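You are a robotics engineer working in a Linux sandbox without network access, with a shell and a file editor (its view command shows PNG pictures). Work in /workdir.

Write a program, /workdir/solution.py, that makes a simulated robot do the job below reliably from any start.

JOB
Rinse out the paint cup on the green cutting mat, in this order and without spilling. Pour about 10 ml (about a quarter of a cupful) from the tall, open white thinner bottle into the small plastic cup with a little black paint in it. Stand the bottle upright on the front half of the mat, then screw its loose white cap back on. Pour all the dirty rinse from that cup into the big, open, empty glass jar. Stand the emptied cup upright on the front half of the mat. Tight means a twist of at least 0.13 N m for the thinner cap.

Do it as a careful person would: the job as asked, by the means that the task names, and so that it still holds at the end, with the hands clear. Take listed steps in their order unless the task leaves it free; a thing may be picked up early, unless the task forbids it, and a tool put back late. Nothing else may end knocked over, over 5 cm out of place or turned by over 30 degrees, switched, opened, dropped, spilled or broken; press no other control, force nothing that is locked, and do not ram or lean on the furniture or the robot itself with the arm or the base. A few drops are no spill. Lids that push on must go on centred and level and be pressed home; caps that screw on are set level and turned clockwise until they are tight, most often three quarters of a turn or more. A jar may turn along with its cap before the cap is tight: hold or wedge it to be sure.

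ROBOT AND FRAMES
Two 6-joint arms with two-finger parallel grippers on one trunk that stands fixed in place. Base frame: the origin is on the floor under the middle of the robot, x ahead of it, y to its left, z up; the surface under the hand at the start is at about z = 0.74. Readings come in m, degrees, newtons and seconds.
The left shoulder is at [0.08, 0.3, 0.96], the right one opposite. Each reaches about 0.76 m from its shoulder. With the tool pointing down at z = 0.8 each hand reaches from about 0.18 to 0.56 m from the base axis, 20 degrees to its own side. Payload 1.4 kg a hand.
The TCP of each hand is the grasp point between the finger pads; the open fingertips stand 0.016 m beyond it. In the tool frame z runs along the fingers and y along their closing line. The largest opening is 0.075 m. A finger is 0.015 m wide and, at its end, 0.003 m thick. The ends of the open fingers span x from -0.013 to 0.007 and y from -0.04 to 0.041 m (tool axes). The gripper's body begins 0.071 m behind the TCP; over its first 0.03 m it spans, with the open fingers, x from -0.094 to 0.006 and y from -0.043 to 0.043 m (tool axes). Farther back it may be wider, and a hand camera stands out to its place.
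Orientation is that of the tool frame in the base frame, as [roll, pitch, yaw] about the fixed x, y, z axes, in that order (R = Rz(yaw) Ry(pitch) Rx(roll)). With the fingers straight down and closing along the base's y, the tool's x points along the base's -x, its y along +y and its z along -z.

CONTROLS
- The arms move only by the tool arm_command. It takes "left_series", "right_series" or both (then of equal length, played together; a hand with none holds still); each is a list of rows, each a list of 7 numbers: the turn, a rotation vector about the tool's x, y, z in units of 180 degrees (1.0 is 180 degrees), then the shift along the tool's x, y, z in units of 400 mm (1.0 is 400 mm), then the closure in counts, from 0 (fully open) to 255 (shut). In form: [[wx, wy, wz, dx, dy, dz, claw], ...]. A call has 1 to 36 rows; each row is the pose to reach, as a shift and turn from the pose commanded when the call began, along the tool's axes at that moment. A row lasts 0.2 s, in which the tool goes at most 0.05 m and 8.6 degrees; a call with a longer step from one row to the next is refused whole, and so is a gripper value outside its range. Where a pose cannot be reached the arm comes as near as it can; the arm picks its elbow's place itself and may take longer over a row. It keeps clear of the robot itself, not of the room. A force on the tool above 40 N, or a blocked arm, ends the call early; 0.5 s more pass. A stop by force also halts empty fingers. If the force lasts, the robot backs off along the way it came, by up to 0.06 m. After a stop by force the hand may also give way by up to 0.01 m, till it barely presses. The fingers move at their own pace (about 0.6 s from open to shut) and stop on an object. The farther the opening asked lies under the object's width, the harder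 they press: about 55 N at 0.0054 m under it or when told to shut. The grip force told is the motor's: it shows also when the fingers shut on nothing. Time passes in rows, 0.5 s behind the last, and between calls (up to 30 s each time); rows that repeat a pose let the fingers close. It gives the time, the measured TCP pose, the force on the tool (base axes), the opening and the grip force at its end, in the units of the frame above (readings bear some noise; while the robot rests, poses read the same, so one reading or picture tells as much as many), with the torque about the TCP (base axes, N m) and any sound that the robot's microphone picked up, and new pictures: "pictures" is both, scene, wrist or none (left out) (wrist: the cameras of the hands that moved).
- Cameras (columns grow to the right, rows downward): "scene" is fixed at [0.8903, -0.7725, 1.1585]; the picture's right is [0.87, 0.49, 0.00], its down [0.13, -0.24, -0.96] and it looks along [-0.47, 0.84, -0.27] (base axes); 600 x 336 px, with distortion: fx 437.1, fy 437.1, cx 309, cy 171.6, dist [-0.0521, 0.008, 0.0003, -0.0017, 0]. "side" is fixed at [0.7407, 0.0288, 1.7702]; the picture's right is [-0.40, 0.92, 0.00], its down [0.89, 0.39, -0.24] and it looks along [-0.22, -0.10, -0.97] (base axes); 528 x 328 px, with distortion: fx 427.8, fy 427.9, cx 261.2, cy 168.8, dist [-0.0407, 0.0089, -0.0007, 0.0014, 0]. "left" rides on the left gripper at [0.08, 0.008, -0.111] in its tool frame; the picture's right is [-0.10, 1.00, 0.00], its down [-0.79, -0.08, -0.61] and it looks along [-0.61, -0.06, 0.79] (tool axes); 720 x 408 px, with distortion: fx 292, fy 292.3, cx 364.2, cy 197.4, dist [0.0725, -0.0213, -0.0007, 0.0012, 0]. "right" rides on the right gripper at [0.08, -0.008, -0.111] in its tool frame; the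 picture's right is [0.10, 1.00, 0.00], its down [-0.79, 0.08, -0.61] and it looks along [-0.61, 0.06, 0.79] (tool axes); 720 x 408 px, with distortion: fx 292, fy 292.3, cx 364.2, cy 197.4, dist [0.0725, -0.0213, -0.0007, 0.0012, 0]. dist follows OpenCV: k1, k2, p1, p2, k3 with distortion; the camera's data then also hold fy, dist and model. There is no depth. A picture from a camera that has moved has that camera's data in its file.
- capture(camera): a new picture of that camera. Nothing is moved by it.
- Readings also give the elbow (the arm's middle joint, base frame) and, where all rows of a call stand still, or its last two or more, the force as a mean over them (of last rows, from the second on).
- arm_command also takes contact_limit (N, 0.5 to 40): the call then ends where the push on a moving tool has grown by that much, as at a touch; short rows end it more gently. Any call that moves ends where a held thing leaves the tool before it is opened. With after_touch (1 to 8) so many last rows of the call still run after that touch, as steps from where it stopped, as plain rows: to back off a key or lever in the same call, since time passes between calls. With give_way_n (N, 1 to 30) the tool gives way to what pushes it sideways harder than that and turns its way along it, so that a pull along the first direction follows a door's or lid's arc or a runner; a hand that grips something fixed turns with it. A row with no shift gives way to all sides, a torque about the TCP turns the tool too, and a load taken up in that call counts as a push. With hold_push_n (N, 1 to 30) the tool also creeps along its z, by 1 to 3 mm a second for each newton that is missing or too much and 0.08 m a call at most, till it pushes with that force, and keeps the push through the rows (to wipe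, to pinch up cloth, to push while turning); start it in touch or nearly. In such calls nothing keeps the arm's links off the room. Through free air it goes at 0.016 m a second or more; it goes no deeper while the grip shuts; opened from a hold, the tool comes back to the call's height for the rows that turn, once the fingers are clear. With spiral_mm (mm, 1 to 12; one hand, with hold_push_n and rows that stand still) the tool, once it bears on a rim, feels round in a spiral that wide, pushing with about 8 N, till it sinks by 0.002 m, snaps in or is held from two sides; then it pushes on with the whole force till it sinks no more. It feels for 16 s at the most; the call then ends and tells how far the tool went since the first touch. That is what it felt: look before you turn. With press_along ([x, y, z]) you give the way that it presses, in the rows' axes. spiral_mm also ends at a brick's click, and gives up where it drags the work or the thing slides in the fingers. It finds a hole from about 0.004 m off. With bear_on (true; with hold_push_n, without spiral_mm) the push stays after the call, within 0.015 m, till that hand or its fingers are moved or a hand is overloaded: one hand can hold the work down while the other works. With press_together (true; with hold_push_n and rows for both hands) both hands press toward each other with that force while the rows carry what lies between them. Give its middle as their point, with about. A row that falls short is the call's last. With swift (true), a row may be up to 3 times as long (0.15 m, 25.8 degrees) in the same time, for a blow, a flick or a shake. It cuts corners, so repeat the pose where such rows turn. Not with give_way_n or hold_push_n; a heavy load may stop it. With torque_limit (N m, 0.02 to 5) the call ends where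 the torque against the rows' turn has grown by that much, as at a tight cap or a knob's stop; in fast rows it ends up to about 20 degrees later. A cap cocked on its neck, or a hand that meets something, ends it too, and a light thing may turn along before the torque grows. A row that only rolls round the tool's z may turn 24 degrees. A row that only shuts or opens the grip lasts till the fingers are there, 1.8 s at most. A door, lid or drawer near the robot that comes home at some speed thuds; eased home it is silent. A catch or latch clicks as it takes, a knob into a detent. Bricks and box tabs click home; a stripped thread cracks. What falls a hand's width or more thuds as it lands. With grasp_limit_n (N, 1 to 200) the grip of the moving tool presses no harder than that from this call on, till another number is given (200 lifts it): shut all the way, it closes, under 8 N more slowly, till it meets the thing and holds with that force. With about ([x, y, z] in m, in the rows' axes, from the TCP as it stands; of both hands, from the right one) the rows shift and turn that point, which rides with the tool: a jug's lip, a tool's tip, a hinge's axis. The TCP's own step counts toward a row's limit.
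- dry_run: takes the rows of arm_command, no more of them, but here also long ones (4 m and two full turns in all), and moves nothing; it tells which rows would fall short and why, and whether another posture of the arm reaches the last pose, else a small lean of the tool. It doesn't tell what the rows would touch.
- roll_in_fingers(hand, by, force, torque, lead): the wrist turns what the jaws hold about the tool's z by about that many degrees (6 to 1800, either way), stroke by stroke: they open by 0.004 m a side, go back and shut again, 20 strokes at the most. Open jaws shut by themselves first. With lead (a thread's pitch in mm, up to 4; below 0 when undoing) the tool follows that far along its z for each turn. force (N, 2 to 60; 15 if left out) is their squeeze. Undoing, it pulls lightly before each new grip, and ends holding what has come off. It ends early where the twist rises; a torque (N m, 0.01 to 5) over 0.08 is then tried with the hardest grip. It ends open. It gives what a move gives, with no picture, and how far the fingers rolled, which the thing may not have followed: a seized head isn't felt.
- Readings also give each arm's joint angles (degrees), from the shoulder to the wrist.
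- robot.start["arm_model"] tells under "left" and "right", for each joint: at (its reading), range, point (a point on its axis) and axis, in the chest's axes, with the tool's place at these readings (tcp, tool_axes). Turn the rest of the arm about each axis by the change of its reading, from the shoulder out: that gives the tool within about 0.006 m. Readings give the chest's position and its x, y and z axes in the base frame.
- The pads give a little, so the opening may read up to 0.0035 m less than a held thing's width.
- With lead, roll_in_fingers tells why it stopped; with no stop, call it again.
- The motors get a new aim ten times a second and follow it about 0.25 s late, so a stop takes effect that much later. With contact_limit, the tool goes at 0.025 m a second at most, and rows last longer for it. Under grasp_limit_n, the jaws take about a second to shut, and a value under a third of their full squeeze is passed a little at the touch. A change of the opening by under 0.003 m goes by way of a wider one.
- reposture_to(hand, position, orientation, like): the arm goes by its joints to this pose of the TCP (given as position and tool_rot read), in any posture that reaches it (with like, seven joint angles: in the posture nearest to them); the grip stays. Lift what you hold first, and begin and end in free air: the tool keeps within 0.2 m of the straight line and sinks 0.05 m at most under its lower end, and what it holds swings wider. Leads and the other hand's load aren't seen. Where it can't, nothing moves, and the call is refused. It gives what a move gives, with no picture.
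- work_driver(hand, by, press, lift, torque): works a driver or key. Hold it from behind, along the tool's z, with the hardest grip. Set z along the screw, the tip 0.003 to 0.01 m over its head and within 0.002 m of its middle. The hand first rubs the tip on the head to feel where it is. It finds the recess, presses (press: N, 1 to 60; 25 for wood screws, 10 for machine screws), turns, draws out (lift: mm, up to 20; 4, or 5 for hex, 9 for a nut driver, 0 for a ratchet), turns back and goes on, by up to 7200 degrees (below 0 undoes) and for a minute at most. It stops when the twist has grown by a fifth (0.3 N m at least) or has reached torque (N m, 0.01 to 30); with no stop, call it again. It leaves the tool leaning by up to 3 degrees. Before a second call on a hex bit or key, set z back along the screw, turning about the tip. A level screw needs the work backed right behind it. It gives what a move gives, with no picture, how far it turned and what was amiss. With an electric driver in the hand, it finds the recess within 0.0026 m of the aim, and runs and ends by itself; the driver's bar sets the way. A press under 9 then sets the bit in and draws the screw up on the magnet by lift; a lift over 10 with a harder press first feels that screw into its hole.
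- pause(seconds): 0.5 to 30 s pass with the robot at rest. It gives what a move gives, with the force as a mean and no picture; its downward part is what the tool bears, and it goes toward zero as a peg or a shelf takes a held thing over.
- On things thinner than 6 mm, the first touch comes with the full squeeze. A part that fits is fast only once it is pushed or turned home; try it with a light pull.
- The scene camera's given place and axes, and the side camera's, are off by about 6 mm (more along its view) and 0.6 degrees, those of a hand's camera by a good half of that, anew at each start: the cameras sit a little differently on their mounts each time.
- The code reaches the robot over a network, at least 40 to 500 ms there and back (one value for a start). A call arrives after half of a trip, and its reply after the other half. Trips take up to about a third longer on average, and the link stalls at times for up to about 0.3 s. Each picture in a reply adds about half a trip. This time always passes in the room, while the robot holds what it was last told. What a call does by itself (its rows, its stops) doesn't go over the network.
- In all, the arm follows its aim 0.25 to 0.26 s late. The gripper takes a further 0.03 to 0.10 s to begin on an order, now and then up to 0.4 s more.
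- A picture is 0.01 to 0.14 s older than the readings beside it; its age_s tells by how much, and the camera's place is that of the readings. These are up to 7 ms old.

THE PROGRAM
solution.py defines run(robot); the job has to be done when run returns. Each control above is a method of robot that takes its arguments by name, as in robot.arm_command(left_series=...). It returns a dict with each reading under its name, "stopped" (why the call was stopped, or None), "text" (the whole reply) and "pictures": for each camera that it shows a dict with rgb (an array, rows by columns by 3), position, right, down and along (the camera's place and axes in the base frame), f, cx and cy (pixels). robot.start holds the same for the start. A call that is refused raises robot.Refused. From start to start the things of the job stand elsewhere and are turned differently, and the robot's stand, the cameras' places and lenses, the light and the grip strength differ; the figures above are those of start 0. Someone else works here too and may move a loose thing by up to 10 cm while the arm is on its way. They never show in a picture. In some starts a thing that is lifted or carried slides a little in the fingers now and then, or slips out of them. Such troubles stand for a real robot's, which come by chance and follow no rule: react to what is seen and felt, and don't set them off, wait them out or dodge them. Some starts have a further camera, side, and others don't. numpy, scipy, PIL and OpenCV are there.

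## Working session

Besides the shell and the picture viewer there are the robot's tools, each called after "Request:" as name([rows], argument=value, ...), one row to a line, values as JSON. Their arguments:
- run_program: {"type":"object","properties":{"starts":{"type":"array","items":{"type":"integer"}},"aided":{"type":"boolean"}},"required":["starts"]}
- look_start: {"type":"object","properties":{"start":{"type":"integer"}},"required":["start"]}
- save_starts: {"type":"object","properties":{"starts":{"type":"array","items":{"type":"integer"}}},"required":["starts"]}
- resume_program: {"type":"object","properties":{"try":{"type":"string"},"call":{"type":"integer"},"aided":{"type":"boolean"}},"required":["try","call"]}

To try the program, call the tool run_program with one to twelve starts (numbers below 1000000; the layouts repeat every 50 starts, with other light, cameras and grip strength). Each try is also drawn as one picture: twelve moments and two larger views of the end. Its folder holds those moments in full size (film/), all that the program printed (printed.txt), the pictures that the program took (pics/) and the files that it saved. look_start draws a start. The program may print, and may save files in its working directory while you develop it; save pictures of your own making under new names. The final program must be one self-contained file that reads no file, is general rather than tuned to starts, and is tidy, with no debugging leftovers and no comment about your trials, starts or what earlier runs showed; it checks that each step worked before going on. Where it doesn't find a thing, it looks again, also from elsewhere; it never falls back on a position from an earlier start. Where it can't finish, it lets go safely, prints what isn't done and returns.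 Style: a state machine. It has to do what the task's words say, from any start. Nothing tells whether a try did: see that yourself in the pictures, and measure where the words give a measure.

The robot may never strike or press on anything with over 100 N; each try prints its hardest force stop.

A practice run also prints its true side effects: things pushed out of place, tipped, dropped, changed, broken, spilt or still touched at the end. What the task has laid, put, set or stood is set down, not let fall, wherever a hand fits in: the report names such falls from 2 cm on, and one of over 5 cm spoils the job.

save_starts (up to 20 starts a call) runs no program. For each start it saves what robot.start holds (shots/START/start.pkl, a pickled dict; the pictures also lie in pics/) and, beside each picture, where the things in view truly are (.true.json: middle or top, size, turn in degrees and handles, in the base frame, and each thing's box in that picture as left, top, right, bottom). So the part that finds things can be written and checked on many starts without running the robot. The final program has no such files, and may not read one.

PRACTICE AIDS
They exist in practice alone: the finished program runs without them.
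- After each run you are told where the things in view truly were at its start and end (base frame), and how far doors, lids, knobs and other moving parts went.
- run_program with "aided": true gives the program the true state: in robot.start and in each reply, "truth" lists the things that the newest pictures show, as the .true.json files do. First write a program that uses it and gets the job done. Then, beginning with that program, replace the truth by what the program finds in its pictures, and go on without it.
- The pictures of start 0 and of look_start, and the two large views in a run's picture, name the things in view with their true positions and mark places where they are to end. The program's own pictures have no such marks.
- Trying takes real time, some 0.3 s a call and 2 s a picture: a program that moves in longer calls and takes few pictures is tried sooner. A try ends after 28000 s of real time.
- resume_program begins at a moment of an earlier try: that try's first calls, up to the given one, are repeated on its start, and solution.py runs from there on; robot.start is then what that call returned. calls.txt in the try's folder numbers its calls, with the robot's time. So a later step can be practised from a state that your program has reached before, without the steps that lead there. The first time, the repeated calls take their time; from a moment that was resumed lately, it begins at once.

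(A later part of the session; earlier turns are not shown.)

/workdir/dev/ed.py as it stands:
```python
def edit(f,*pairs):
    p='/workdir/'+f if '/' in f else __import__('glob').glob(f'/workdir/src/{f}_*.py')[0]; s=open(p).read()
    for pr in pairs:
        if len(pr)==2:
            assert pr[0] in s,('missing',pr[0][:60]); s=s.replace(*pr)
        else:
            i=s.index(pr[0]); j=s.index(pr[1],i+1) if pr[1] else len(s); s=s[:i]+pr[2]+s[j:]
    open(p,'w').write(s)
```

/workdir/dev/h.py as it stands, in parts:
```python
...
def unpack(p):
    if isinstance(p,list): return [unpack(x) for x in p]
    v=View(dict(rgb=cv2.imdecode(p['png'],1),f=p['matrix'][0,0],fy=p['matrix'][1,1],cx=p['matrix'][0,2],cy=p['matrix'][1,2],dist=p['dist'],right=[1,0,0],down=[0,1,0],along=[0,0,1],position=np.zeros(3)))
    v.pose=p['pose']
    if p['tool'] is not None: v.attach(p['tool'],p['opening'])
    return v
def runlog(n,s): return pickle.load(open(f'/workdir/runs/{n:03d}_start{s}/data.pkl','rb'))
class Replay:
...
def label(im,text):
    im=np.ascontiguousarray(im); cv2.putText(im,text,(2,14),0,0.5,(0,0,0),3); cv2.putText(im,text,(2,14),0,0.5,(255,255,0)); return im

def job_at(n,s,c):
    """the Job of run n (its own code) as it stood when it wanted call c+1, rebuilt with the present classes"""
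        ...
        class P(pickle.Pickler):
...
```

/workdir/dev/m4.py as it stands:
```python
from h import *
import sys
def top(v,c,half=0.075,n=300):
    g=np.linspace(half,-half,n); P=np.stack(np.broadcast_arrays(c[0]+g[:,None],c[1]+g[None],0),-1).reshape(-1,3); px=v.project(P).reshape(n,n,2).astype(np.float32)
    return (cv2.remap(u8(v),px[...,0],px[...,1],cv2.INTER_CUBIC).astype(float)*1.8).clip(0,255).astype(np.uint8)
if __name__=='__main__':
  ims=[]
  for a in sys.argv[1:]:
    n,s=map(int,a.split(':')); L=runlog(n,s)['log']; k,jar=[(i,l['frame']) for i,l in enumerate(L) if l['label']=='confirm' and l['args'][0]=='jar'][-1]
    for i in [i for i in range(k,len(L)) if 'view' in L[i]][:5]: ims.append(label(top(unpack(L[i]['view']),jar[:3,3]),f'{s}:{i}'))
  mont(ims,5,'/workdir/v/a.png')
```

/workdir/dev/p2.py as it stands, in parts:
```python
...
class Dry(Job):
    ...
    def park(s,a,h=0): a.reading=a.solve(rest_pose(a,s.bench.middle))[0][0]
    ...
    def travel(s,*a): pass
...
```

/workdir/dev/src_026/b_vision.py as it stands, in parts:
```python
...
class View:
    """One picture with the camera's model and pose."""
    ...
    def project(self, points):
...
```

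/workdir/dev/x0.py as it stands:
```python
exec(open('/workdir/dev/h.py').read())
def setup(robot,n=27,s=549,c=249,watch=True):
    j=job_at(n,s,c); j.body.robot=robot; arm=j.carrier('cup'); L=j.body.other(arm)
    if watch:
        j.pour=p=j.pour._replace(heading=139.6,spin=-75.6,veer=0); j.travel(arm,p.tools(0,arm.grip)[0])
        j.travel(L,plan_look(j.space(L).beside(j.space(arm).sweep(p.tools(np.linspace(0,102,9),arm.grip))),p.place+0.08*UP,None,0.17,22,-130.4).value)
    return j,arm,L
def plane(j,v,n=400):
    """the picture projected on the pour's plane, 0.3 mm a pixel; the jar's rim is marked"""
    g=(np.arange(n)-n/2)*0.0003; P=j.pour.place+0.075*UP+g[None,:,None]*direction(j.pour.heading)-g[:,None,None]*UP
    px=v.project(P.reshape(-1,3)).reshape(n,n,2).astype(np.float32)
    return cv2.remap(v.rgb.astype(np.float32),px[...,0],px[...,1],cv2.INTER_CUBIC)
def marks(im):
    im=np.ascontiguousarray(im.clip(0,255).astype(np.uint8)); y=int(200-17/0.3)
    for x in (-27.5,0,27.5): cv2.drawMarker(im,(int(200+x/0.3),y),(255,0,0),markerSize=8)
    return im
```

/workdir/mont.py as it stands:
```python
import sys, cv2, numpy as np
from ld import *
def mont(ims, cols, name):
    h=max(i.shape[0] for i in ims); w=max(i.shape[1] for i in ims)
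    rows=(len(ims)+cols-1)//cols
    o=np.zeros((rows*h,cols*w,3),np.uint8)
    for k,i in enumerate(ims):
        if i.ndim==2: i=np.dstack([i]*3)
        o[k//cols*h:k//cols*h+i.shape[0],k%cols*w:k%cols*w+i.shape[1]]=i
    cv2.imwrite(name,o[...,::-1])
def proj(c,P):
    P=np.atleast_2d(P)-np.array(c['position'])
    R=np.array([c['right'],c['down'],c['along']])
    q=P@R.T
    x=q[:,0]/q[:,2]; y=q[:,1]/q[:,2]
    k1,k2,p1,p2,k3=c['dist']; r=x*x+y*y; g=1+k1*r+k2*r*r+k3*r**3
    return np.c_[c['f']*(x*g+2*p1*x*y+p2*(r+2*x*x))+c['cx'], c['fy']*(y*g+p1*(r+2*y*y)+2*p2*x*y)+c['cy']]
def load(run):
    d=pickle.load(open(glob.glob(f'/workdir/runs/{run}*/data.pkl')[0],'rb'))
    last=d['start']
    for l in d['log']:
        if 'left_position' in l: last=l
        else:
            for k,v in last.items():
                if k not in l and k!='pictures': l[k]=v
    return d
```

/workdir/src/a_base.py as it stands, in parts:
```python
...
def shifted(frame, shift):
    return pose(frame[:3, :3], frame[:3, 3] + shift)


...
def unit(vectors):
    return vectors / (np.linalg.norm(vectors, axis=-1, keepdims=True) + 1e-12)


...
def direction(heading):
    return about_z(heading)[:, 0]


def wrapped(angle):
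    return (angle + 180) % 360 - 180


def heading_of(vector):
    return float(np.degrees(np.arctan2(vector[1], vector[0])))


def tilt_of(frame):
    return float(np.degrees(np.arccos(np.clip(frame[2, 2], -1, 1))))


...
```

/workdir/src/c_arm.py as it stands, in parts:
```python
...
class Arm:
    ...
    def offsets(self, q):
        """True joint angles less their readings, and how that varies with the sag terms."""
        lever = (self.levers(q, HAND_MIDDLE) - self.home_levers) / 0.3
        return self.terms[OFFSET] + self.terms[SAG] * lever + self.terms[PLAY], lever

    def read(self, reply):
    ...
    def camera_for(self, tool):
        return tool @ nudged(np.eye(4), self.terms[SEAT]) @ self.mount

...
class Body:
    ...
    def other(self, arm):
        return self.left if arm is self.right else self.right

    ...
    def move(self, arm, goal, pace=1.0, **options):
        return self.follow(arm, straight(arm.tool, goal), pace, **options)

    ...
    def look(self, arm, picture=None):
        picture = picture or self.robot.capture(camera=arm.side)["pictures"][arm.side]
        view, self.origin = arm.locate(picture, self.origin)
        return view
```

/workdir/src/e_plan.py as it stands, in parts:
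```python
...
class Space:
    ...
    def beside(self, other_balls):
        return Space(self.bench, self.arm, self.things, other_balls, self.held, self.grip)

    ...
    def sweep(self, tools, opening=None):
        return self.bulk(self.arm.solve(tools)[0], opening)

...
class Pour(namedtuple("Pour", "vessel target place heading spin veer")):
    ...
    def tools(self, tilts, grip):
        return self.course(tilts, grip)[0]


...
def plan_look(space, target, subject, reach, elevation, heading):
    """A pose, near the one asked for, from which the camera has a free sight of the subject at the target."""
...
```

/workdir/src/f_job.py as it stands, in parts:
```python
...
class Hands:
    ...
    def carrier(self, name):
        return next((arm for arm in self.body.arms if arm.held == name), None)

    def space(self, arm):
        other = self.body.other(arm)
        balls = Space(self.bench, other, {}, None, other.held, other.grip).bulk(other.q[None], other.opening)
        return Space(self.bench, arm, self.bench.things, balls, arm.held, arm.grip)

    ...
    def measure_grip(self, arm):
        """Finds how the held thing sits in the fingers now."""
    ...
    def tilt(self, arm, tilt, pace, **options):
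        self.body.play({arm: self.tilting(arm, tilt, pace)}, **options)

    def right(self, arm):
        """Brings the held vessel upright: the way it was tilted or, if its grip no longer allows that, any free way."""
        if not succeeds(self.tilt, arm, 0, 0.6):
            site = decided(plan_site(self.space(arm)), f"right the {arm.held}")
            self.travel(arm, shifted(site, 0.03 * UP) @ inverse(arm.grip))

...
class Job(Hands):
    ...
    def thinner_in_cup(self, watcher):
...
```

View /workdir/v/a.png

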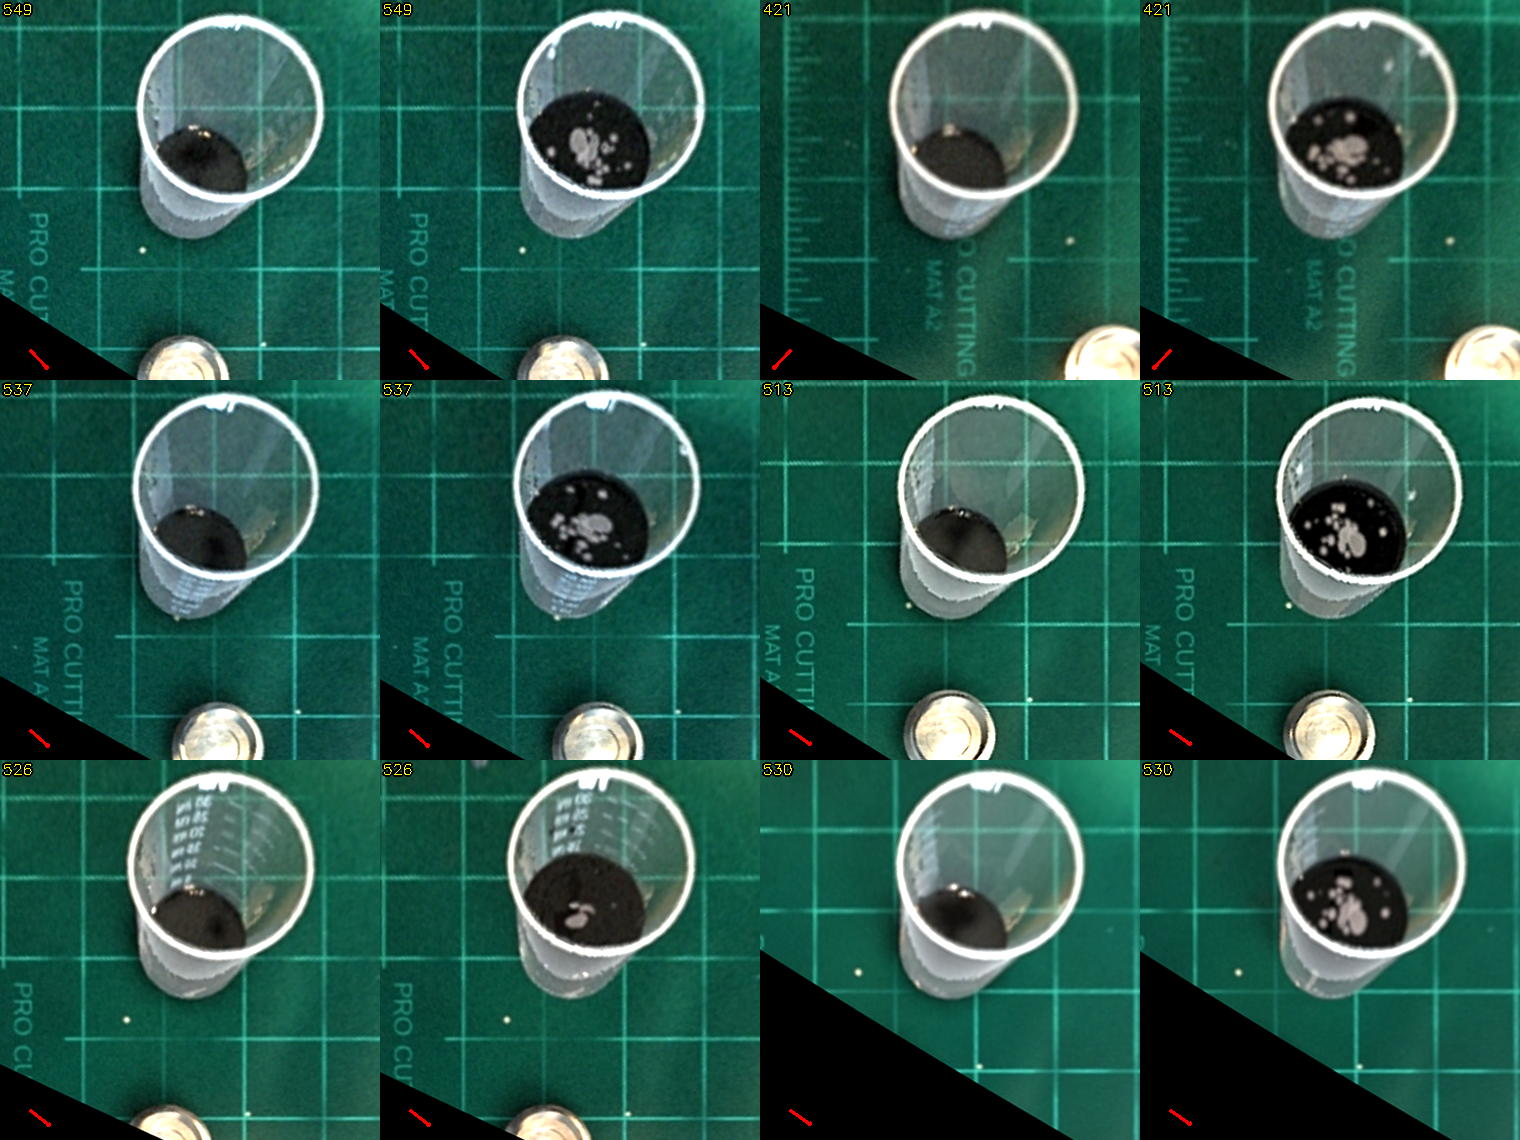

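```bash
cd /workdir/dev && rm -f ../v/a.png && cat > t.py <<'E'
from m4 import *
ims=[]
L=runlog(27,526)['log']; ls=[l for l in L if l['label']=='left'][:3]
for l in ls: ims.append(top(unpack(l['view']),ls[0]['frame'][:3,3]+(0.05,0.02,0),0.06,380))
mont(ims,3,'/workdir/v/a.png')
j=job_at(27,549,64); arm=j.carrier('bottle'); W=j.body.other(arm); p=j.pour; tgt=p.place+0.04*UP; print(p[3:],tilt_of(arm.load))
for hd in (p.heading+90,p.heading+120,p.heading-90,p.heading-120):
    w=plan_look(j.space(W).beside(j.space(arm).sweep(p.tools(np.linspace(64,92,5),arm.grip))),tgt,'cup',0.2,35,hd)
    if w: ray=tgt-(w.value@W.mount)[:3,3]; print(hd,round(np.linalg.norm(ray),3),round(wrapped(heading_of(ray)-p.heading)),round(np.degrees(np.arcsin(-unit(ray)[2]))))
E
timeout 500 python3 t.py
```

```text
(-136.18853654456495, 123.29880994966805, 0) 64.65348156768648
-46.188536544564954 0.23 150 29
-16.188536544564954 0.26 -180 29
-226.18853654456495 0.23 -150 29
-256.18853654456495 0.23 -150 29
```

View /workdir/v/a.png

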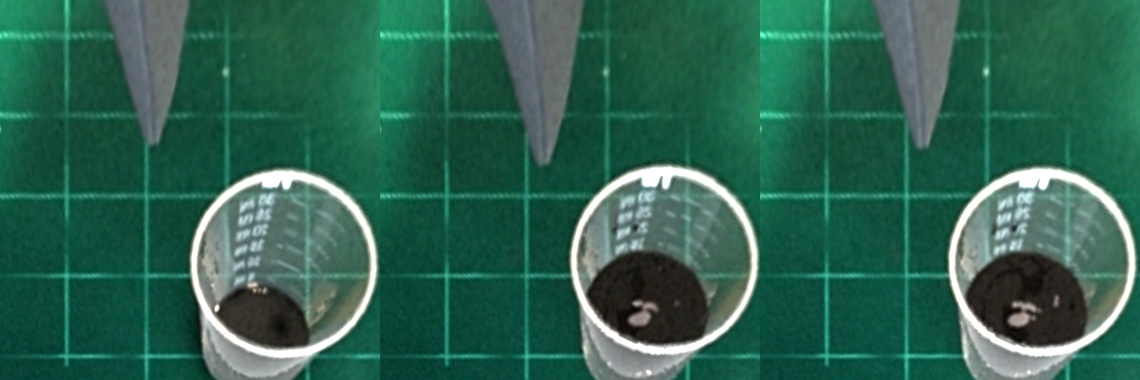

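```bash
cd /workdir && cat > solution.py <<'E'
exec(open('/workdir/dev/h.py').read())
def plane(j,v,n=400):
    g=(np.arange(n)-n/2)*0.00025; P=j.pour.place+0.045*UP+g[None,:,None]*direction(j.pour.heading)-g[:,None,None]*UP
    px=v.project(P.reshape(-1,3)).reshape(n,n,2).astype(np.float32)
    return cv2.remap(v.rgb.astype(np.float32),px[...,0],px[...,1],cv2.INTER_CUBIC)
def marks(im):
    im=np.ascontiguousarray(im.clip(0,255).astype(np.uint8)); y=int(200+7/0.25)
    for x in (-22,0,22): cv2.drawMarker(im,(int(200+x/0.25),y),(255,0,0),markerSize=8)
    return im
def run(robot):
    j=job_at(27,549,64); j.body.robot=robot; arm=j.carrier('bottle'); ims=[]; raw=[]
    for t in (85.5,85.8,86.1,86.4):
        j.tilt(arm,t,0.5); V=[View(robot.capture(camera='left')['pictures']['left']) for _ in range(8)]
        for v in V: v.pose=arm.camera_for(arm.tool)
        j.tilt(arm,78,0.5); P=np.array([plane(j,v) for v in V]); raw.append(P)
        ims+=[label(marks(1.5*P[0]),str(t)),marks(5*np.abs(P-np.median(P,0)).max(0))]
    j.tilt(arm,64,0.5); mont(ims,4,'m.png'); pickle.dump(raw,open('d.pkl','wb')); print(j.thinner_in_cup(j.body.right))
E
```

```text
(no output)
```

Request:
resume_program(try="027_start549", call=64)

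```text
start 549: the program ran to its end; ended at 135 s after 51 calls; force stops 0; side effects: thinner tipped; thinner is still touched; picture: runs/037_start549/film.png
truly, at the start (base frame, m): thinner bottle middle [0.605, -0.033, 0.831], turned 166.0 degrees; paint cup middle [0.475, 0.095, 0.761], turned -179.0 degrees; green cutting mat top [0.49, -0.1, 0.742], turned -90.0 degrees; waste jar middle [0.424, -0.169, 0.788], turned -101.0 degrees; spare airbrush middle [0.498, -0.418, 0.82], turned 162.0 degrees; spare airbrush middle [0.466, 0.452, 0.829], turned -68.0 degrees; spare airbrush holder middle [0.467, 0.438, 0.793], turned -90.0 degrees; spare airbrush middle [0.545, -0.418, 0.82], turned 162.0 degrees; bottle cap middle [0.572, 0.414, 0.868], turned -90.0 degrees; pipette middle [0.485, -0.143, 0.746], turned 88.0 degrees; water bottle middle [0.572, 0.414, 0.807], turned -90.0 degrees; cotton wad middle [0.575, -0.256, 0.75]; spare airbrush middle [0.596, -0.418, 0.82], turned 162.0 degrees; airbrush cup lid middle [0.414, 0.098, 0.745], turned -90.0 degrees; paint cap middle [0.627, -0.361, 0.788], turned -142.0 degrees; bottle cap middle [0.6, 0.465, 0.908], turned -82.0 degrees
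truly, at the end (base frame, m): thinner bottle middle [0.541, 0.159, 0.822], turned 143.0 degrees; paint cup middle [0.475, 0.095, 0.761], turned -179.0 degrees; green cutting mat top [0.49, -0.1, 0.742], turned -90.0 degrees; waste jar middle [0.424, -0.169, 0.788], turned -101.0 degrees; airbrush cup lid middle [0.414, 0.098, 0.745], turned -90.0 degrees; thinner cup middle [0.476, -0.005, 0.761], turned -130.0 degrees; red clamp lever middle [0.69, 0.13, 0.783], turned to -0.0 degrees (shut 0.0, open 40.0); spring clamp middle [0.704, 0.121, 0.783], turned 152.0 degrees; clip stick middle [0.704, 0.059, 0.852], turned -90.0 degrees; thinner cap middle [0.54, -0.09, 0.75], turned -90.0 degrees; spring clamp middle [0.731, 0.115, 0.793], turned -90.0 degrees; grey clamp lever middle [0.731, 0.1, 0.8], turned to -0.0 degrees (shut 0.0, open 40.0); cardboard block middle [0.716, 0.074, 0.76], turned -90.0 degrees; grey clamp lever middle [0.741, 0.155, 0.8], turned to -0.0 degrees (shut 0.0, open 40.0); spring clamp middle [0.741, 0.169, 0.793], turned -90.0 degrees; beige stick's clip lever middle [0.704, 0.052, 0.936], turned to -0.0 degrees (shut 0.0, open 20.0)
truly, parts that move: beige stick's clip lever turns from 0 (shut) to 20 (open) degrees: -0 at the start, -0 to -0 on the way, -0 at the end; red clamp lever turns from 0 (shut) to 40 (open) degrees: -0 at the start, -0 to -0 on the way, -0 at the end; grey clamp lever turns from 0 (shut) to 40 (open) degrees: -0 at the start, -0 to -0 on the way, -0 at the end; silver stick's clip lever turns from 0 (shut) to 20 (open) degrees: -0 at the start, -0 to -0 on the way, -0 at the end; grey clamp lever turns from 0 (shut) to 40 (open) degrees: -0 at the start, -0 to -0 on the way, -0 at the end; grey clamp lever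 turns from 0 (shut) to 40 (open) degrees: -0 at the start, -0 to -0 on the way, -0 at the end; grey clamp lever turns from 0 (shut) to 40 (open) degrees: -0 at the start, -0 to -0 on the way, -0 at the end
10.659873585721822
```

View /workdir/runs/037_start549/m.png

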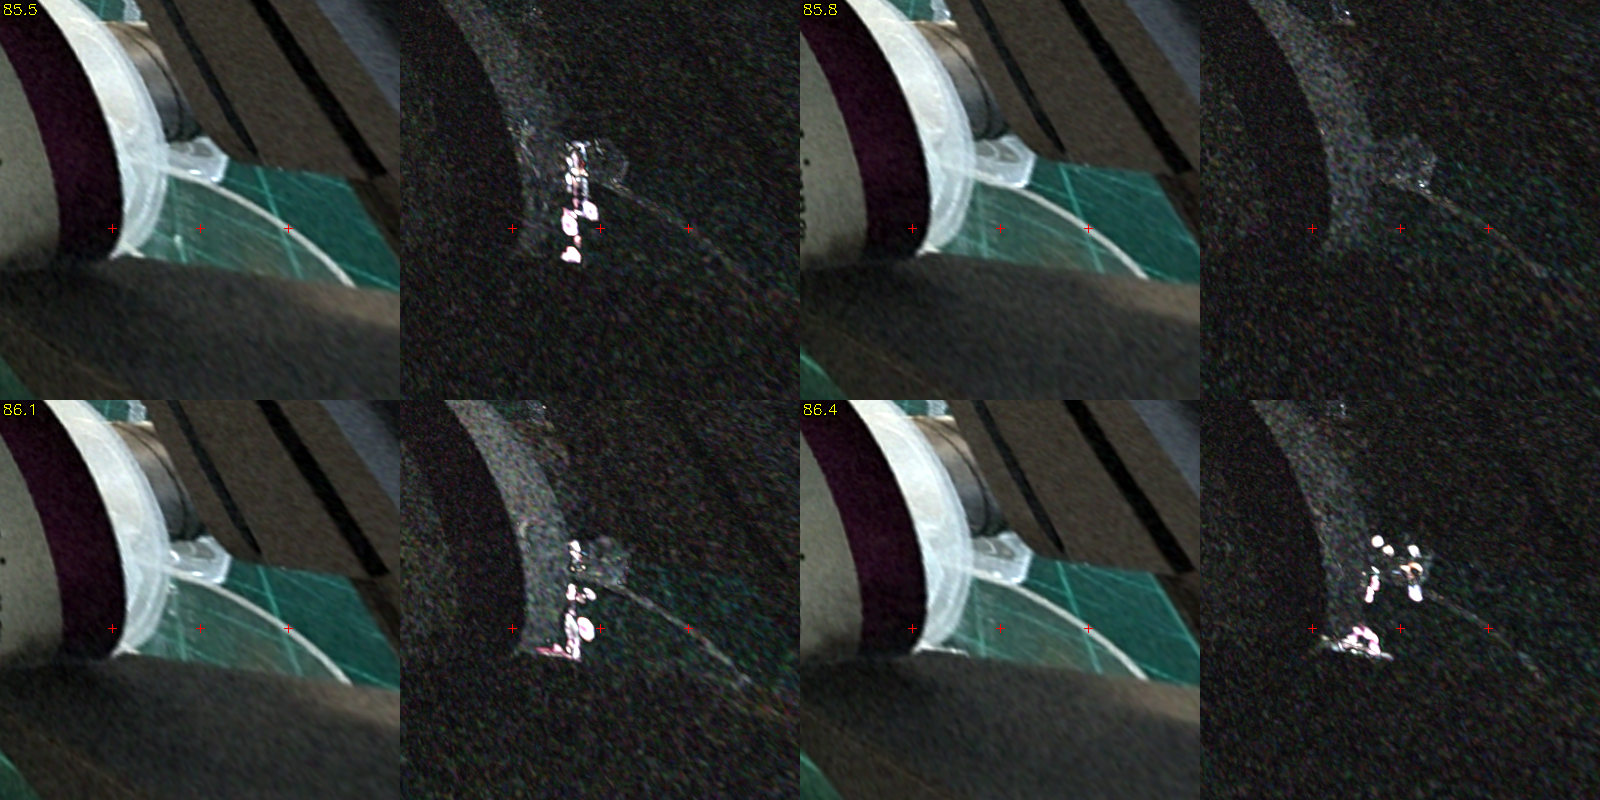

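```bash
cd /workdir/dev && cat > x.py <<'E'
from ed import edit
edit('e',('''        over_rim = np.array([-0.25 * target.profile[-1, 0], 0, target.height + 0.014])
''','''        over_rim = np.array([target.profile[-1, 0] - LIP_TO_FAR_RIM, 0, target.height + 0.014])
'''),
('''MOST_RISE = 0.018
''','''MOST_RISE = 0.018
# The lip reaches well over the near rim, since a thin flow creeps back along the wall before it drips.
LIP_TO_FAR_RIM = 0.022
'''))
edit('f',('((35, 0.5, 0), (65, 0.2, 0), (FULL_TILTS[CUP], 0.3, 18))','((35, 0.5, 0), (FULL_TILTS[CUP], 0.3, 18))'))
E
python3 x.py; cd ..; cat dev/x0.py > solution.py; cat >> solution.py <<'E'
def run(robot):
    j,arm,L=setup(robot); ims=[]
    j.tilt(arm,45,0.5); j.measure_grip(arm); v0=j.look(L); ref=plane(j,v0); raw=[]
    for t in (53,56,59,62,66,70,76,82):
        j.tilt(arm,t,0.4); P=[]
        for _ in range(7):
            v=View(robot.capture(camera='left')['pictures']['left']); v.pose=v0.pose; P.append(plane(j,v))
        raw.append((t,P,arm.load)); ims.append(label(marks(P[0]),str(t))[:260]); ims.append(label(marks(4*np.abs(np.array(P)-np.median(P,0)).max(0)),str(t))[:260])
    mont(ims,4,'m.png'); pickle.dump((ref,raw),open('d.pkl','wb'))
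E
```

```text
(no output)
```

Request:
resume_program(try="027_start549", call=249)

```text
start 549: the program ran to its end; ended at 483 s after 80 calls; force stops 0; side effects: paint cup tipped; paint cup is still touched; picture: runs/038_start549/film.png
truly, at the start (base frame, m): thinner bottle middle [0.605, -0.033, 0.831], turned 166.0 degrees; paint cup middle [0.475, 0.095, 0.761], turned -179.0 degrees; green cutting mat top [0.49, -0.1, 0.742], turned -90.0 degrees; waste jar middle [0.424, -0.169, 0.788], turned -101.0 degrees; spare airbrush middle [0.498, -0.418, 0.82], turned 162.0 degrees; spare airbrush middle [0.466, 0.452, 0.829], turned -68.0 degrees; spare airbrush holder middle [0.467, 0.438, 0.793], turned -90.0 degrees; spare airbrush middle [0.545, -0.418, 0.82], turned 162.0 degrees; bottle cap middle [0.572, 0.414, 0.868], turned -90.0 degrees; pipette middle [0.485, -0.143, 0.746], turned 88.0 degrees; water bottle middle [0.572, 0.414, 0.807], turned -90.0 degrees; cotton wad middle [0.575, -0.256, 0.75]; spare airbrush middle [0.596, -0.418, 0.82], turned 162.0 degrees; airbrush cup lid middle [0.414, 0.098, 0.745], turned -90.0 degrees; paint cap middle [0.627, -0.361, 0.788], turned -142.0 degrees; bottle cap middle [0.6, 0.465, 0.908], turned -82.0 degrees
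truly, at the end (base frame, m): thinner bottle middle [0.419, -0.301, 0.831], turned -180.0 degrees; paint cup middle [0.434, -0.18, 0.869], turned -128.0 degrees; green cutting mat top [0.49, -0.1, 0.742], turned -90.0 degrees; waste jar middle [0.424, -0.169, 0.788], turned -101.0 degrees; thinner cap middle [0.419, -0.301, 0.915], turned -1.0 degrees; pipette bulb middle [0.483, -0.202, 0.754], slid to -0.0 (shut 0.0, open 0.005); pipette middle [0.485, -0.143, 0.746], turned 88.0 degrees; thinner cup middle [0.476, -0.005, 0.761], turned -130.0 degrees; cutting mat middle [0.587, -0.087, 0.741], turned -90.0 degrees; silver stick's clip lever middle [0.711, -0.063, 0.944], turned to -0.0 degrees (shut 0.0, open 20.0); clip stick middle [0.711, -0.035, 0.855], turned -90.0 degrees; cotton wad middle [0.575, -0.257, 0.75]; bamboo skewer middle [0.724, 0.0, 0.871], turned -90.0 degrees; beige stick's clip lever middle [0.704, 0.052, 0.936], turned to -0.0 degrees (shut 0.0, open 20.0); clip stick middle [0.704, 0.059, 0.852], turned -90.0 degrees; paint cap middle [0.67, -0.23, 0.783], turned -90.0 degrees
truly, parts that move: pipette bulb slides from 0 (shut) to 5 (open) mm: -0 at the start, -0 to -0 on the way, -0 at the end; silver stick's clip lever turns from 0 (shut) to 20 (open) degrees: -0 at the start, -0 to -0 on the way, -0 at the end; beige stick's clip lever turns from 0 (shut) to 20 (open) degrees: -0 at the start, -0 to -0 on the way, -0 at the end
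```

View /workdir/runs/038_start549/m.png

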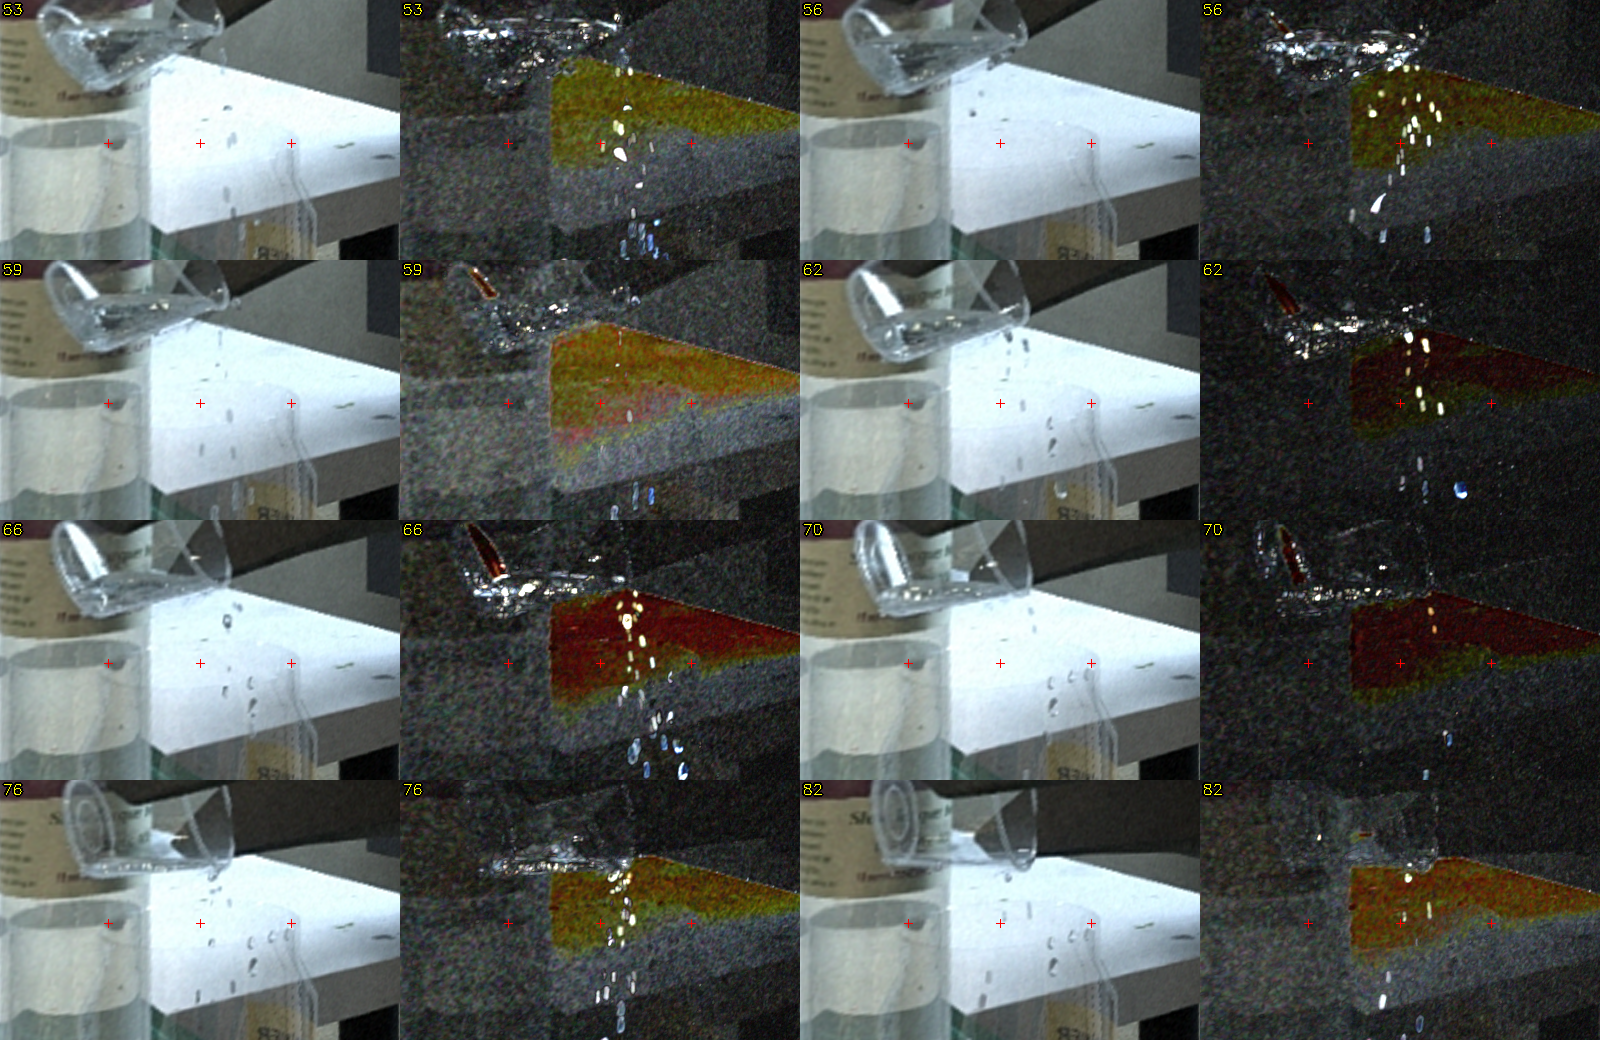

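```bash
cd /workdir/dev && cat > x.py <<'E'
from ed import edit
edit('e',('''        over_rim = np.array([target.profile[-1, 0] - LIP_TO_FAR_RIM, 0, target.height + 0.014])
''','''        beyond, gap = LIP_PLACES[vessel]
        over_rim = np.array([beyond, 0, target.height + gap + 0.002])
'''),
('(target.height + 0.012, target.height, 0.014)','(target.height + gap, target.height, 0.014)'),
('# The lip reaches well','\n\n\ndef first_choice','''LIP_PLACES = {BOTTLE: (-0.002, 0.01), CUP: (0.001, 0.006)}'''))
E
python3 x.py; cat > x1.sh <<'E'
#!/bin/bash
# x1.sh beyond gap "stages" [start call]
cd /workdir; cat dev/x0.py > solution.py; cat >> solution.py <<F
from m4 import top
def run(robot):
    LIP_PLACES[CUP]=($1/1000,$2/1000)
    j,arm,L=setup(robot,27,${4:-549},${5:-249},watch=False); c=j.pour.place
    j.body.move(arm,j.pour.tools(0,arm.grip)[0],0.2)
    for t,p,r in $3: j.tilt(arm,t,p,rest=r); j.measure_grip(arm)
    j.right(arm); j.travel(arm,shifted(arm.tool,(-0.03,-0.16,0.2))); ims=[]
    for hd,el in ((-50,85),(-20,62)):
        j.travel(L,plan_look(j.space(L),c+(0,-0.03,0),None,0.25,el,hd).value); ims.append(label(top(j.look(L),c,0.075,400),'$1 $2 $3'))
    mont(ims,1,'m.png')
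F
E
chmod +x x1.sh; ./x1.sh -7 12 "((35,.5,0),(65,.2,4),(102,.3,18))"
```

```text
(no output)
```

Request:
resume_program(try="027_start549", call=249)

```text
start 549: the program crashed; ended at 471 s after 19 calls; force stops 0; side effects: paint cup is still touched; picture: runs/039_start549/film.png
truly, at the start (base frame, m): thinner bottle middle [0.605, -0.033, 0.831], turned 166.0 degrees; paint cup middle [0.475, 0.095, 0.761], turned -179.0 degrees; green cutting mat top [0.49, -0.1, 0.742], turned -90.0 degrees; waste jar middle [0.424, -0.169, 0.788], turned -101.0 degrees; spare airbrush middle [0.498, -0.418, 0.82], turned 162.0 degrees; spare airbrush middle [0.466, 0.452, 0.829], turned -68.0 degrees; spare airbrush holder middle [0.467, 0.438, 0.793], turned -90.0 degrees; spare airbrush middle [0.545, -0.418, 0.82], turned 162.0 degrees; bottle cap middle [0.572, 0.414, 0.868], turned -90.0 degrees; pipette middle [0.485, -0.143, 0.746], turned 88.0 degrees; water bottle middle [0.572, 0.414, 0.807], turned -90.0 degrees; cotton wad middle [0.575, -0.256, 0.75]; spare airbrush middle [0.596, -0.418, 0.82], turned 162.0 degrees; airbrush cup lid middle [0.414, 0.098, 0.745], turned -90.0 degrees; paint cap middle [0.627, -0.361, 0.788], turned -142.0 degrees; bottle cap middle [0.6, 0.465, 0.908], turned -82.0 degrees
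truly, at the end (base frame, m): thinner bottle middle [0.419, -0.301, 0.831], turned -180.0 degrees; paint cup middle [0.379, -0.36, 1.064], turned -175.0 degrees; green cutting mat top [0.49, -0.1, 0.742], turned -90.0 degrees; waste jar middle [0.424, -0.169, 0.788], turned -101.0 degrees; thinner cap middle [0.419, -0.301, 0.915], turned -1.0 degrees; spare airbrush middle [0.498, -0.418, 0.82], turned 162.0 degrees; spare airbrush middle [0.545, -0.418, 0.82], turned 162.0 degrees; spare airbrush middle [0.466, 0.452, 0.829], turned -68.0 degrees; bottle cap middle [0.572, 0.414, 0.868], turned -90.0 degrees; spare airbrush middle [0.596, -0.418, 0.82], turned 162.0 degrees; airbrush middle [0.445, -0.608, 0.827], turned -76.0 degrees; spare airbrush holder middle [0.467, 0.438, 0.793], turned -90.0 degrees; bottle cap middle [0.6, 0.465, 0.908], turned -82.0 degrees; spare airbrush middle [0.642, -0.418, 0.82], turned 162.0 degrees; paint cap middle [0.627, -0.361, 0.788], turned -142.0 degrees; airbrush stand middle [0.594, -0.461, 0.802], turned -90.0 degrees
truly, parts that move: pipette bulb slides from 0 (shut) to 5 (open) mm: -0 at the start, -0 to -0 on the way, -0 at the end
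Traceback (most recent call last):
  File "solution.py", line 25, in run
    j.travel(L,plan_look(j.space(L),c+(0,-0.03,0),None,0.25,el,hd).value); ims.append(label(top(j.look(L),c,0.075,400),'-7 12 ((35,.5,0),(65,.2,4),(102,.3,18))'))
               ^^^^^^^^^^^^^^^^^^^^^^^^^^^^^^^^^^^^^^^^^^^^^^^^^^^^^^^^^
AttributeError: 'NoneType' object has no attribute 'value'
```

```bash
cd /workdir/dev && ./x1.sh 1 6 "((35,.5,0),(102,.3,18))"
```

```text
(no output)
```

Request:
resume_program(try="027_start549", call=249)

```text
start 549: the program crashed; ended at 466 s after 14 calls; force stops 0; side effects: paint cup is still touched; picture: runs/040_start549/film.png
truly, at the start (base frame, m): thinner bottle middle [0.605, -0.033, 0.831], turned 166.0 degrees; paint cup middle [0.475, 0.095, 0.761], turned -179.0 degrees; green cutting mat top [0.49, -0.1, 0.742], turned -90.0 degrees; waste jar middle [0.424, -0.169, 0.788], turned -101.0 degrees; spare airbrush middle [0.498, -0.418, 0.82], turned 162.0 degrees; spare airbrush middle [0.466, 0.452, 0.829], turned -68.0 degrees; spare airbrush holder middle [0.467, 0.438, 0.793], turned -90.0 degrees; spare airbrush middle [0.545, -0.418, 0.82], turned 162.0 degrees; bottle cap middle [0.572, 0.414, 0.868], turned -90.0 degrees; pipette middle [0.485, -0.143, 0.746], turned 88.0 degrees; water bottle middle [0.572, 0.414, 0.807], turned -90.0 degrees; cotton wad middle [0.575, -0.256, 0.75]; spare airbrush middle [0.596, -0.418, 0.82], turned 162.0 degrees; airbrush cup lid middle [0.414, 0.098, 0.745], turned -90.0 degrees; paint cap middle [0.627, -0.361, 0.788], turned -142.0 degrees; bottle cap middle [0.6, 0.465, 0.908], turned -82.0 degrees
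truly, at the end (base frame, m): thinner bottle middle [0.419, -0.301, 0.831], turned -180.0 degrees; paint cup middle [0.383, -0.353, 1.059], turned -174.0 degrees; green cutting mat top [0.49, -0.1, 0.742], turned -90.0 degrees; waste jar middle [0.424, -0.169, 0.788], turned -101.0 degrees; thinner cap middle [0.419, -0.301, 0.915], turned -1.0 degrees; spare airbrush middle [0.498, -0.418, 0.82], turned 162.0 degrees; spare airbrush middle [0.545, -0.418, 0.82], turned 162.0 degrees; spare airbrush middle [0.466, 0.452, 0.829], turned -68.0 degrees; spare airbrush middle [0.596, -0.418, 0.82], turned 162.0 degrees; bottle cap middle [0.572, 0.414, 0.868], turned -90.0 degrees; airbrush middle [0.445, -0.608, 0.827], turned -76.0 degrees; spare airbrush holder middle [0.467, 0.438, 0.793], turned -90.0 degrees; bottle cap middle [0.6, 0.465, 0.908], turned -82.0 degrees; paint cap middle [0.627, -0.361, 0.788], turned -142.0 degrees; spare airbrush middle [0.642, -0.418, 0.82], turned 162.0 degrees; airbrush stand middle [0.594, -0.461, 0.802], turned -90.0 degrees
truly, parts that move: pipette bulb slides from 0 (shut) to 5 (open) mm: -0 at the start, -0 to -0 on the way, -0 at the end
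Traceback (most recent call last):
  File "solution.py", line 25, in run
    j.travel(L,plan_look(j.space(L),c+(0,-0.03,0),None,0.25,el,hd).value); ims.append(label(top(j.look(L),c,0.075,400),'1 6 ((35,.5,0),(102,.3,18))'))
               ^^^^^^^^^^^^^^^^^^^^^^^^^^^^^^^^^^^^^^^^^^^^^^^^^^^^^^^^^
AttributeError: 'NoneType' object has no attribute 'value'
```

```bash
cd /workdir/dev && ./x1.sh 1 6 "((35,.5,0),(102,.7,18))"
```

```text
(no output)
```

Request:
resume_program(try="027_start549", call=249)

```text
start 549: the program crashed; ended at 461 s after 14 calls; force stops 0; side effects: paint cup is still touched; picture: runs/041_start549/film.png
truly, at the start (base frame, m): thinner bottle middle [0.605, -0.033, 0.831], turned 166.0 degrees; paint cup middle [0.475, 0.095, 0.761], turned -179.0 degrees; green cutting mat top [0.49, -0.1, 0.742], turned -90.0 degrees; waste jar middle [0.424, -0.169, 0.788], turned -101.0 degrees; spare airbrush middle [0.498, -0.418, 0.82], turned 162.0 degrees; spare airbrush middle [0.466, 0.452, 0.829], turned -68.0 degrees; spare airbrush holder middle [0.467, 0.438, 0.793], turned -90.0 degrees; spare airbrush middle [0.545, -0.418, 0.82], turned 162.0 degrees; bottle cap middle [0.572, 0.414, 0.868], turned -90.0 degrees; pipette middle [0.485, -0.143, 0.746], turned 88.0 degrees; water bottle middle [0.572, 0.414, 0.807], turned -90.0 degrees; cotton wad middle [0.575, -0.256, 0.75]; spare airbrush middle [0.596, -0.418, 0.82], turned 162.0 degrees; airbrush cup lid middle [0.414, 0.098, 0.745], turned -90.0 degrees; paint cap middle [0.627, -0.361, 0.788], turned -142.0 degrees; bottle cap middle [0.6, 0.465, 0.908], turned -82.0 degrees
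truly, at the end (base frame, m): thinner bottle middle [0.419, -0.301, 0.831], turned -180.0 degrees; paint cup middle [0.383, -0.354, 1.059], turned -175.0 degrees; green cutting mat top [0.49, -0.1, 0.742], turned -90.0 degrees; waste jar middle [0.424, -0.169, 0.788], turned -101.0 degrees; thinner cap middle [0.419, -0.301, 0.915], turned -1.0 degrees; spare airbrush middle [0.498, -0.418, 0.82], turned 162.0 degrees; spare airbrush middle [0.545, -0.418, 0.82], turned 162.0 degrees; spare airbrush middle [0.466, 0.452, 0.829], turned -68.0 degrees; spare airbrush middle [0.596, -0.418, 0.82], turned 162.0 degrees; bottle cap middle [0.572, 0.414, 0.868], turned -90.0 degrees; airbrush middle [0.445, -0.608, 0.827], turned -76.0 degrees; spare airbrush holder middle [0.467, 0.438, 0.793], turned -90.0 degrees; bottle cap middle [0.6, 0.465, 0.908], turned -82.0 degrees; spare airbrush middle [0.642, -0.418, 0.82], turned 162.0 degrees; paint cap middle [0.627, -0.361, 0.788], turned -142.0 degrees; airbrush stand middle [0.594, -0.461, 0.802], turned -90.0 degrees
truly, parts that move: pipette bulb slides from 0 (shut) to 5 (open) mm: -0 at the start, -0 to -0 on the way, -0 at the end
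Traceback (most recent call last):
  File "solution.py", line 25, in run
    j.travel(L,plan_look(j.space(L),c+(0,-0.03,0),None,0.25,el,hd).value); ims.append(label(top(j.look(L),c,0.075,400),'1 6 ((35,.5,0),(102,.7,18))'))
               ^^^^^^^^^^^^^^^^^^^^^^^^^^^^^^^^^^^^^^^^^^^^^^^^^^^^^^^^^
AttributeError: 'NoneType' object has no attribute 'value'
```

```bash
cd /workdir && rm -f v/a.png && python3 -c "
import cv2,numpy as np,glob
cv2.imwrite('v/a.png',np.hstack([cv2.imread(f'runs/{n:03d}_start549/m.png') for n in (39,40,41)]))"
```

```text
[ WARN:0@0.015] global loadsave.cpp:275 findDecoder imread_('runs/039_start549/m.png'): can't open/read file: check file path/integrity
[ WARN:0@0.015] global loadsave.cpp:275 findDecoder imread_('runs/040_start549/m.png'): can't open/read file: check file path/integrity
[ WARN:0@0.015] global loadsave.cpp:275 findDecoder imread_('runs/041_start549/m.png'): can't open/read file: check file path/integrity
Traceback (most recent call last):
  File "<string>", line 3, in <module>
    cv2.imwrite('v/a.png',np.hstack([cv2.imread(f'runs/{n:03d}_start549/m.png') for n in (39,40,41)]))
    ~~~~~~~~~~~^^^^^^^^^^^^^^^^^^^^^^^^^^^^^^^^^^^^^^^^^^^^^^^^^^^^^^^^^^^^^^^^^^^^^^^^^^^^^^^^^^^^^^^
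cv2.error: OpenCV(4.12.0) :-1: error: (-5:Bad argument) in function 'imwrite'
> Overload resolution failed:
>  - img data type = object is not supported
>  - Expected Ptr<cv::UMat> for argument 'img'
```

View /workdir/v/a.png

```text
The path /workdir/v/a.png does not exist. Please provide a valid path.
```

```bash
cd /workdir/dev && cat > t.py <<'E'
from h import *
j=job_at(27,549,249); arm=j.carrier('cup'); L=j.body.left; c=j.pour.place
def play(paths,**k):
    for a,p in paths.items(): a.reading=p[-1]-a.offsets(p[-1:])[0][0]
j.body.play=play; j.park(arm)
for a,hd,el in ((L,-50,66),(arm,40,62)):
    w=plan_look(j.space(a),c+0.02*UP,None,0.25,el,hd,); ray=c-(w.value@a.mount)[:3,3]; print(np.linalg.norm(ray),heading_of(ray),np.degrees(np.arcsin(-unit(ray)[2]))); j.travel(a,w.value); j.park(a)
E
python3 t.py && sed -i 's/j.travel(arm,shifted(arm.tool,(-0.03,-0.16,0.2)))/j.park(arm)/; s/for hd,el in ((-50,85),(-20,62))/for a,hd,el in ((L,-50,66),(arm,40,62))/; s/j.travel(L,plan_look(j.space(L),c+(0,-0.03,0),None,0.25,el,hd).value); ims.append(label(top(j.look(L),c,0.075,400),\(.*\)))$/j.travel(a,plan_look(j.space(a),c+0.02*UP,None,0.25,el,hd).value); ims.append(label(top(j.look(a),c,0.075,400),\1)); j.park(a)/' x1.sh && ./x1.sh -7 12 "((35,.5,0),(65,.2,4),(102,.3,18))" && tail -5 ../solution.py
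```

```text
0.3413828070170996 -65.0 55.97340187808713
0.26782359106058834 39.99999999999999 64.00910250013284
    for t,p,r in ((35,.5,0),(65,.2,4),(102,.3,18)): j.tilt(arm,t,p,rest=r); j.measure_grip(arm)
    j.right(arm); j.park(arm); ims=[]
    for a,hd,el in ((L,-50,66),(arm,40,62)):
        j.travel(a,plan_look(j.space(a),c+0.02*UP,None,0.25,el,hd).value); ims.append(label(top(j.look(a),c,0.075,400),'-7 12 ((35,.5,0),(65,.2,4),(102,.3,18))')); j.park(a)
    mont(ims,1,'m.png')
```

Request:
resume_program(try="027_start549", call=249)

```text
start 549: the program ran to its end; ended at 489 s after 29 calls; force stops 0; side effects: paint cup is still touched; picture: runs/042_start549/film.png
truly, at the start (base frame, m): thinner bottle middle [0.605, -0.033, 0.831], turned 166.0 degrees; paint cup middle [0.475, 0.095, 0.761], turned -179.0 degrees; green cutting mat top [0.49, -0.1, 0.742], turned -90.0 degrees; waste jar middle [0.424, -0.169, 0.788], turned -101.0 degrees; spare airbrush middle [0.498, -0.418, 0.82], turned 162.0 degrees; spare airbrush middle [0.466, 0.452, 0.829], turned -68.0 degrees; spare airbrush holder middle [0.467, 0.438, 0.793], turned -90.0 degrees; spare airbrush middle [0.545, -0.418, 0.82], turned 162.0 degrees; bottle cap middle [0.572, 0.414, 0.868], turned -90.0 degrees; pipette middle [0.485, -0.143, 0.746], turned 88.0 degrees; water bottle middle [0.572, 0.414, 0.807], turned -90.0 degrees; cotton wad middle [0.575, -0.256, 0.75]; spare airbrush middle [0.596, -0.418, 0.82], turned 162.0 degrees; airbrush cup lid middle [0.414, 0.098, 0.745], turned -90.0 degrees; paint cap middle [0.627, -0.361, 0.788], turned -142.0 degrees; bottle cap middle [0.6, 0.465, 0.908], turned -82.0 degrees
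truly, at the end (base frame, m): thinner bottle middle [0.419, -0.301, 0.831], turned -180.0 degrees; paint cup middle [0.308, -0.314, 1.047], turned -178.0 degrees; green cutting mat top [0.49, -0.1, 0.742], turned -90.0 degrees; waste jar middle [0.424, -0.169, 0.788], turned -101.0 degrees; thinner cap middle [0.419, -0.301, 0.915], turned -1.0 degrees; spare airbrush middle [0.466, 0.452, 0.829], turned -68.0 degrees; spare airbrush middle [0.498, -0.418, 0.82], turned 162.0 degrees; bottle cap middle [0.572, 0.414, 0.868], turned -90.0 degrees; spare airbrush holder middle [0.467, 0.438, 0.793], turned -90.0 degrees; spare airbrush middle [0.545, -0.418, 0.82], turned 162.0 degrees; bottle cap middle [0.6, 0.465, 0.908], turned -82.0 degrees; pipette bulb middle [0.483, -0.202, 0.754], slid to -0.0 (shut 0.0, open 0.005); water bottle middle [0.572, 0.414, 0.807], turned -90.0 degrees; pipette middle [0.485, -0.143, 0.746], turned 88.0 degrees; spare airbrush middle [0.596, -0.418, 0.82], turned 162.0 degrees; airbrush cup lid middle [0.414, 0.098, 0.745], turned -90.0 degrees
truly, parts that move: pipette bulb slides from 0 (shut) to 5 (open) mm: -0 at the start, -0 to -0 on the way, -0 at the end; silver stick's clip lever turns from 0 (shut) to 20 (open) degrees: -0 at the start, -0 to -0 on the way, -0 at the end
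```

```bash
cd /workdir/dev && ./x1.sh 1 6 "((35,.5,0),(102,.3,18))"
```

```text
(no output)
```

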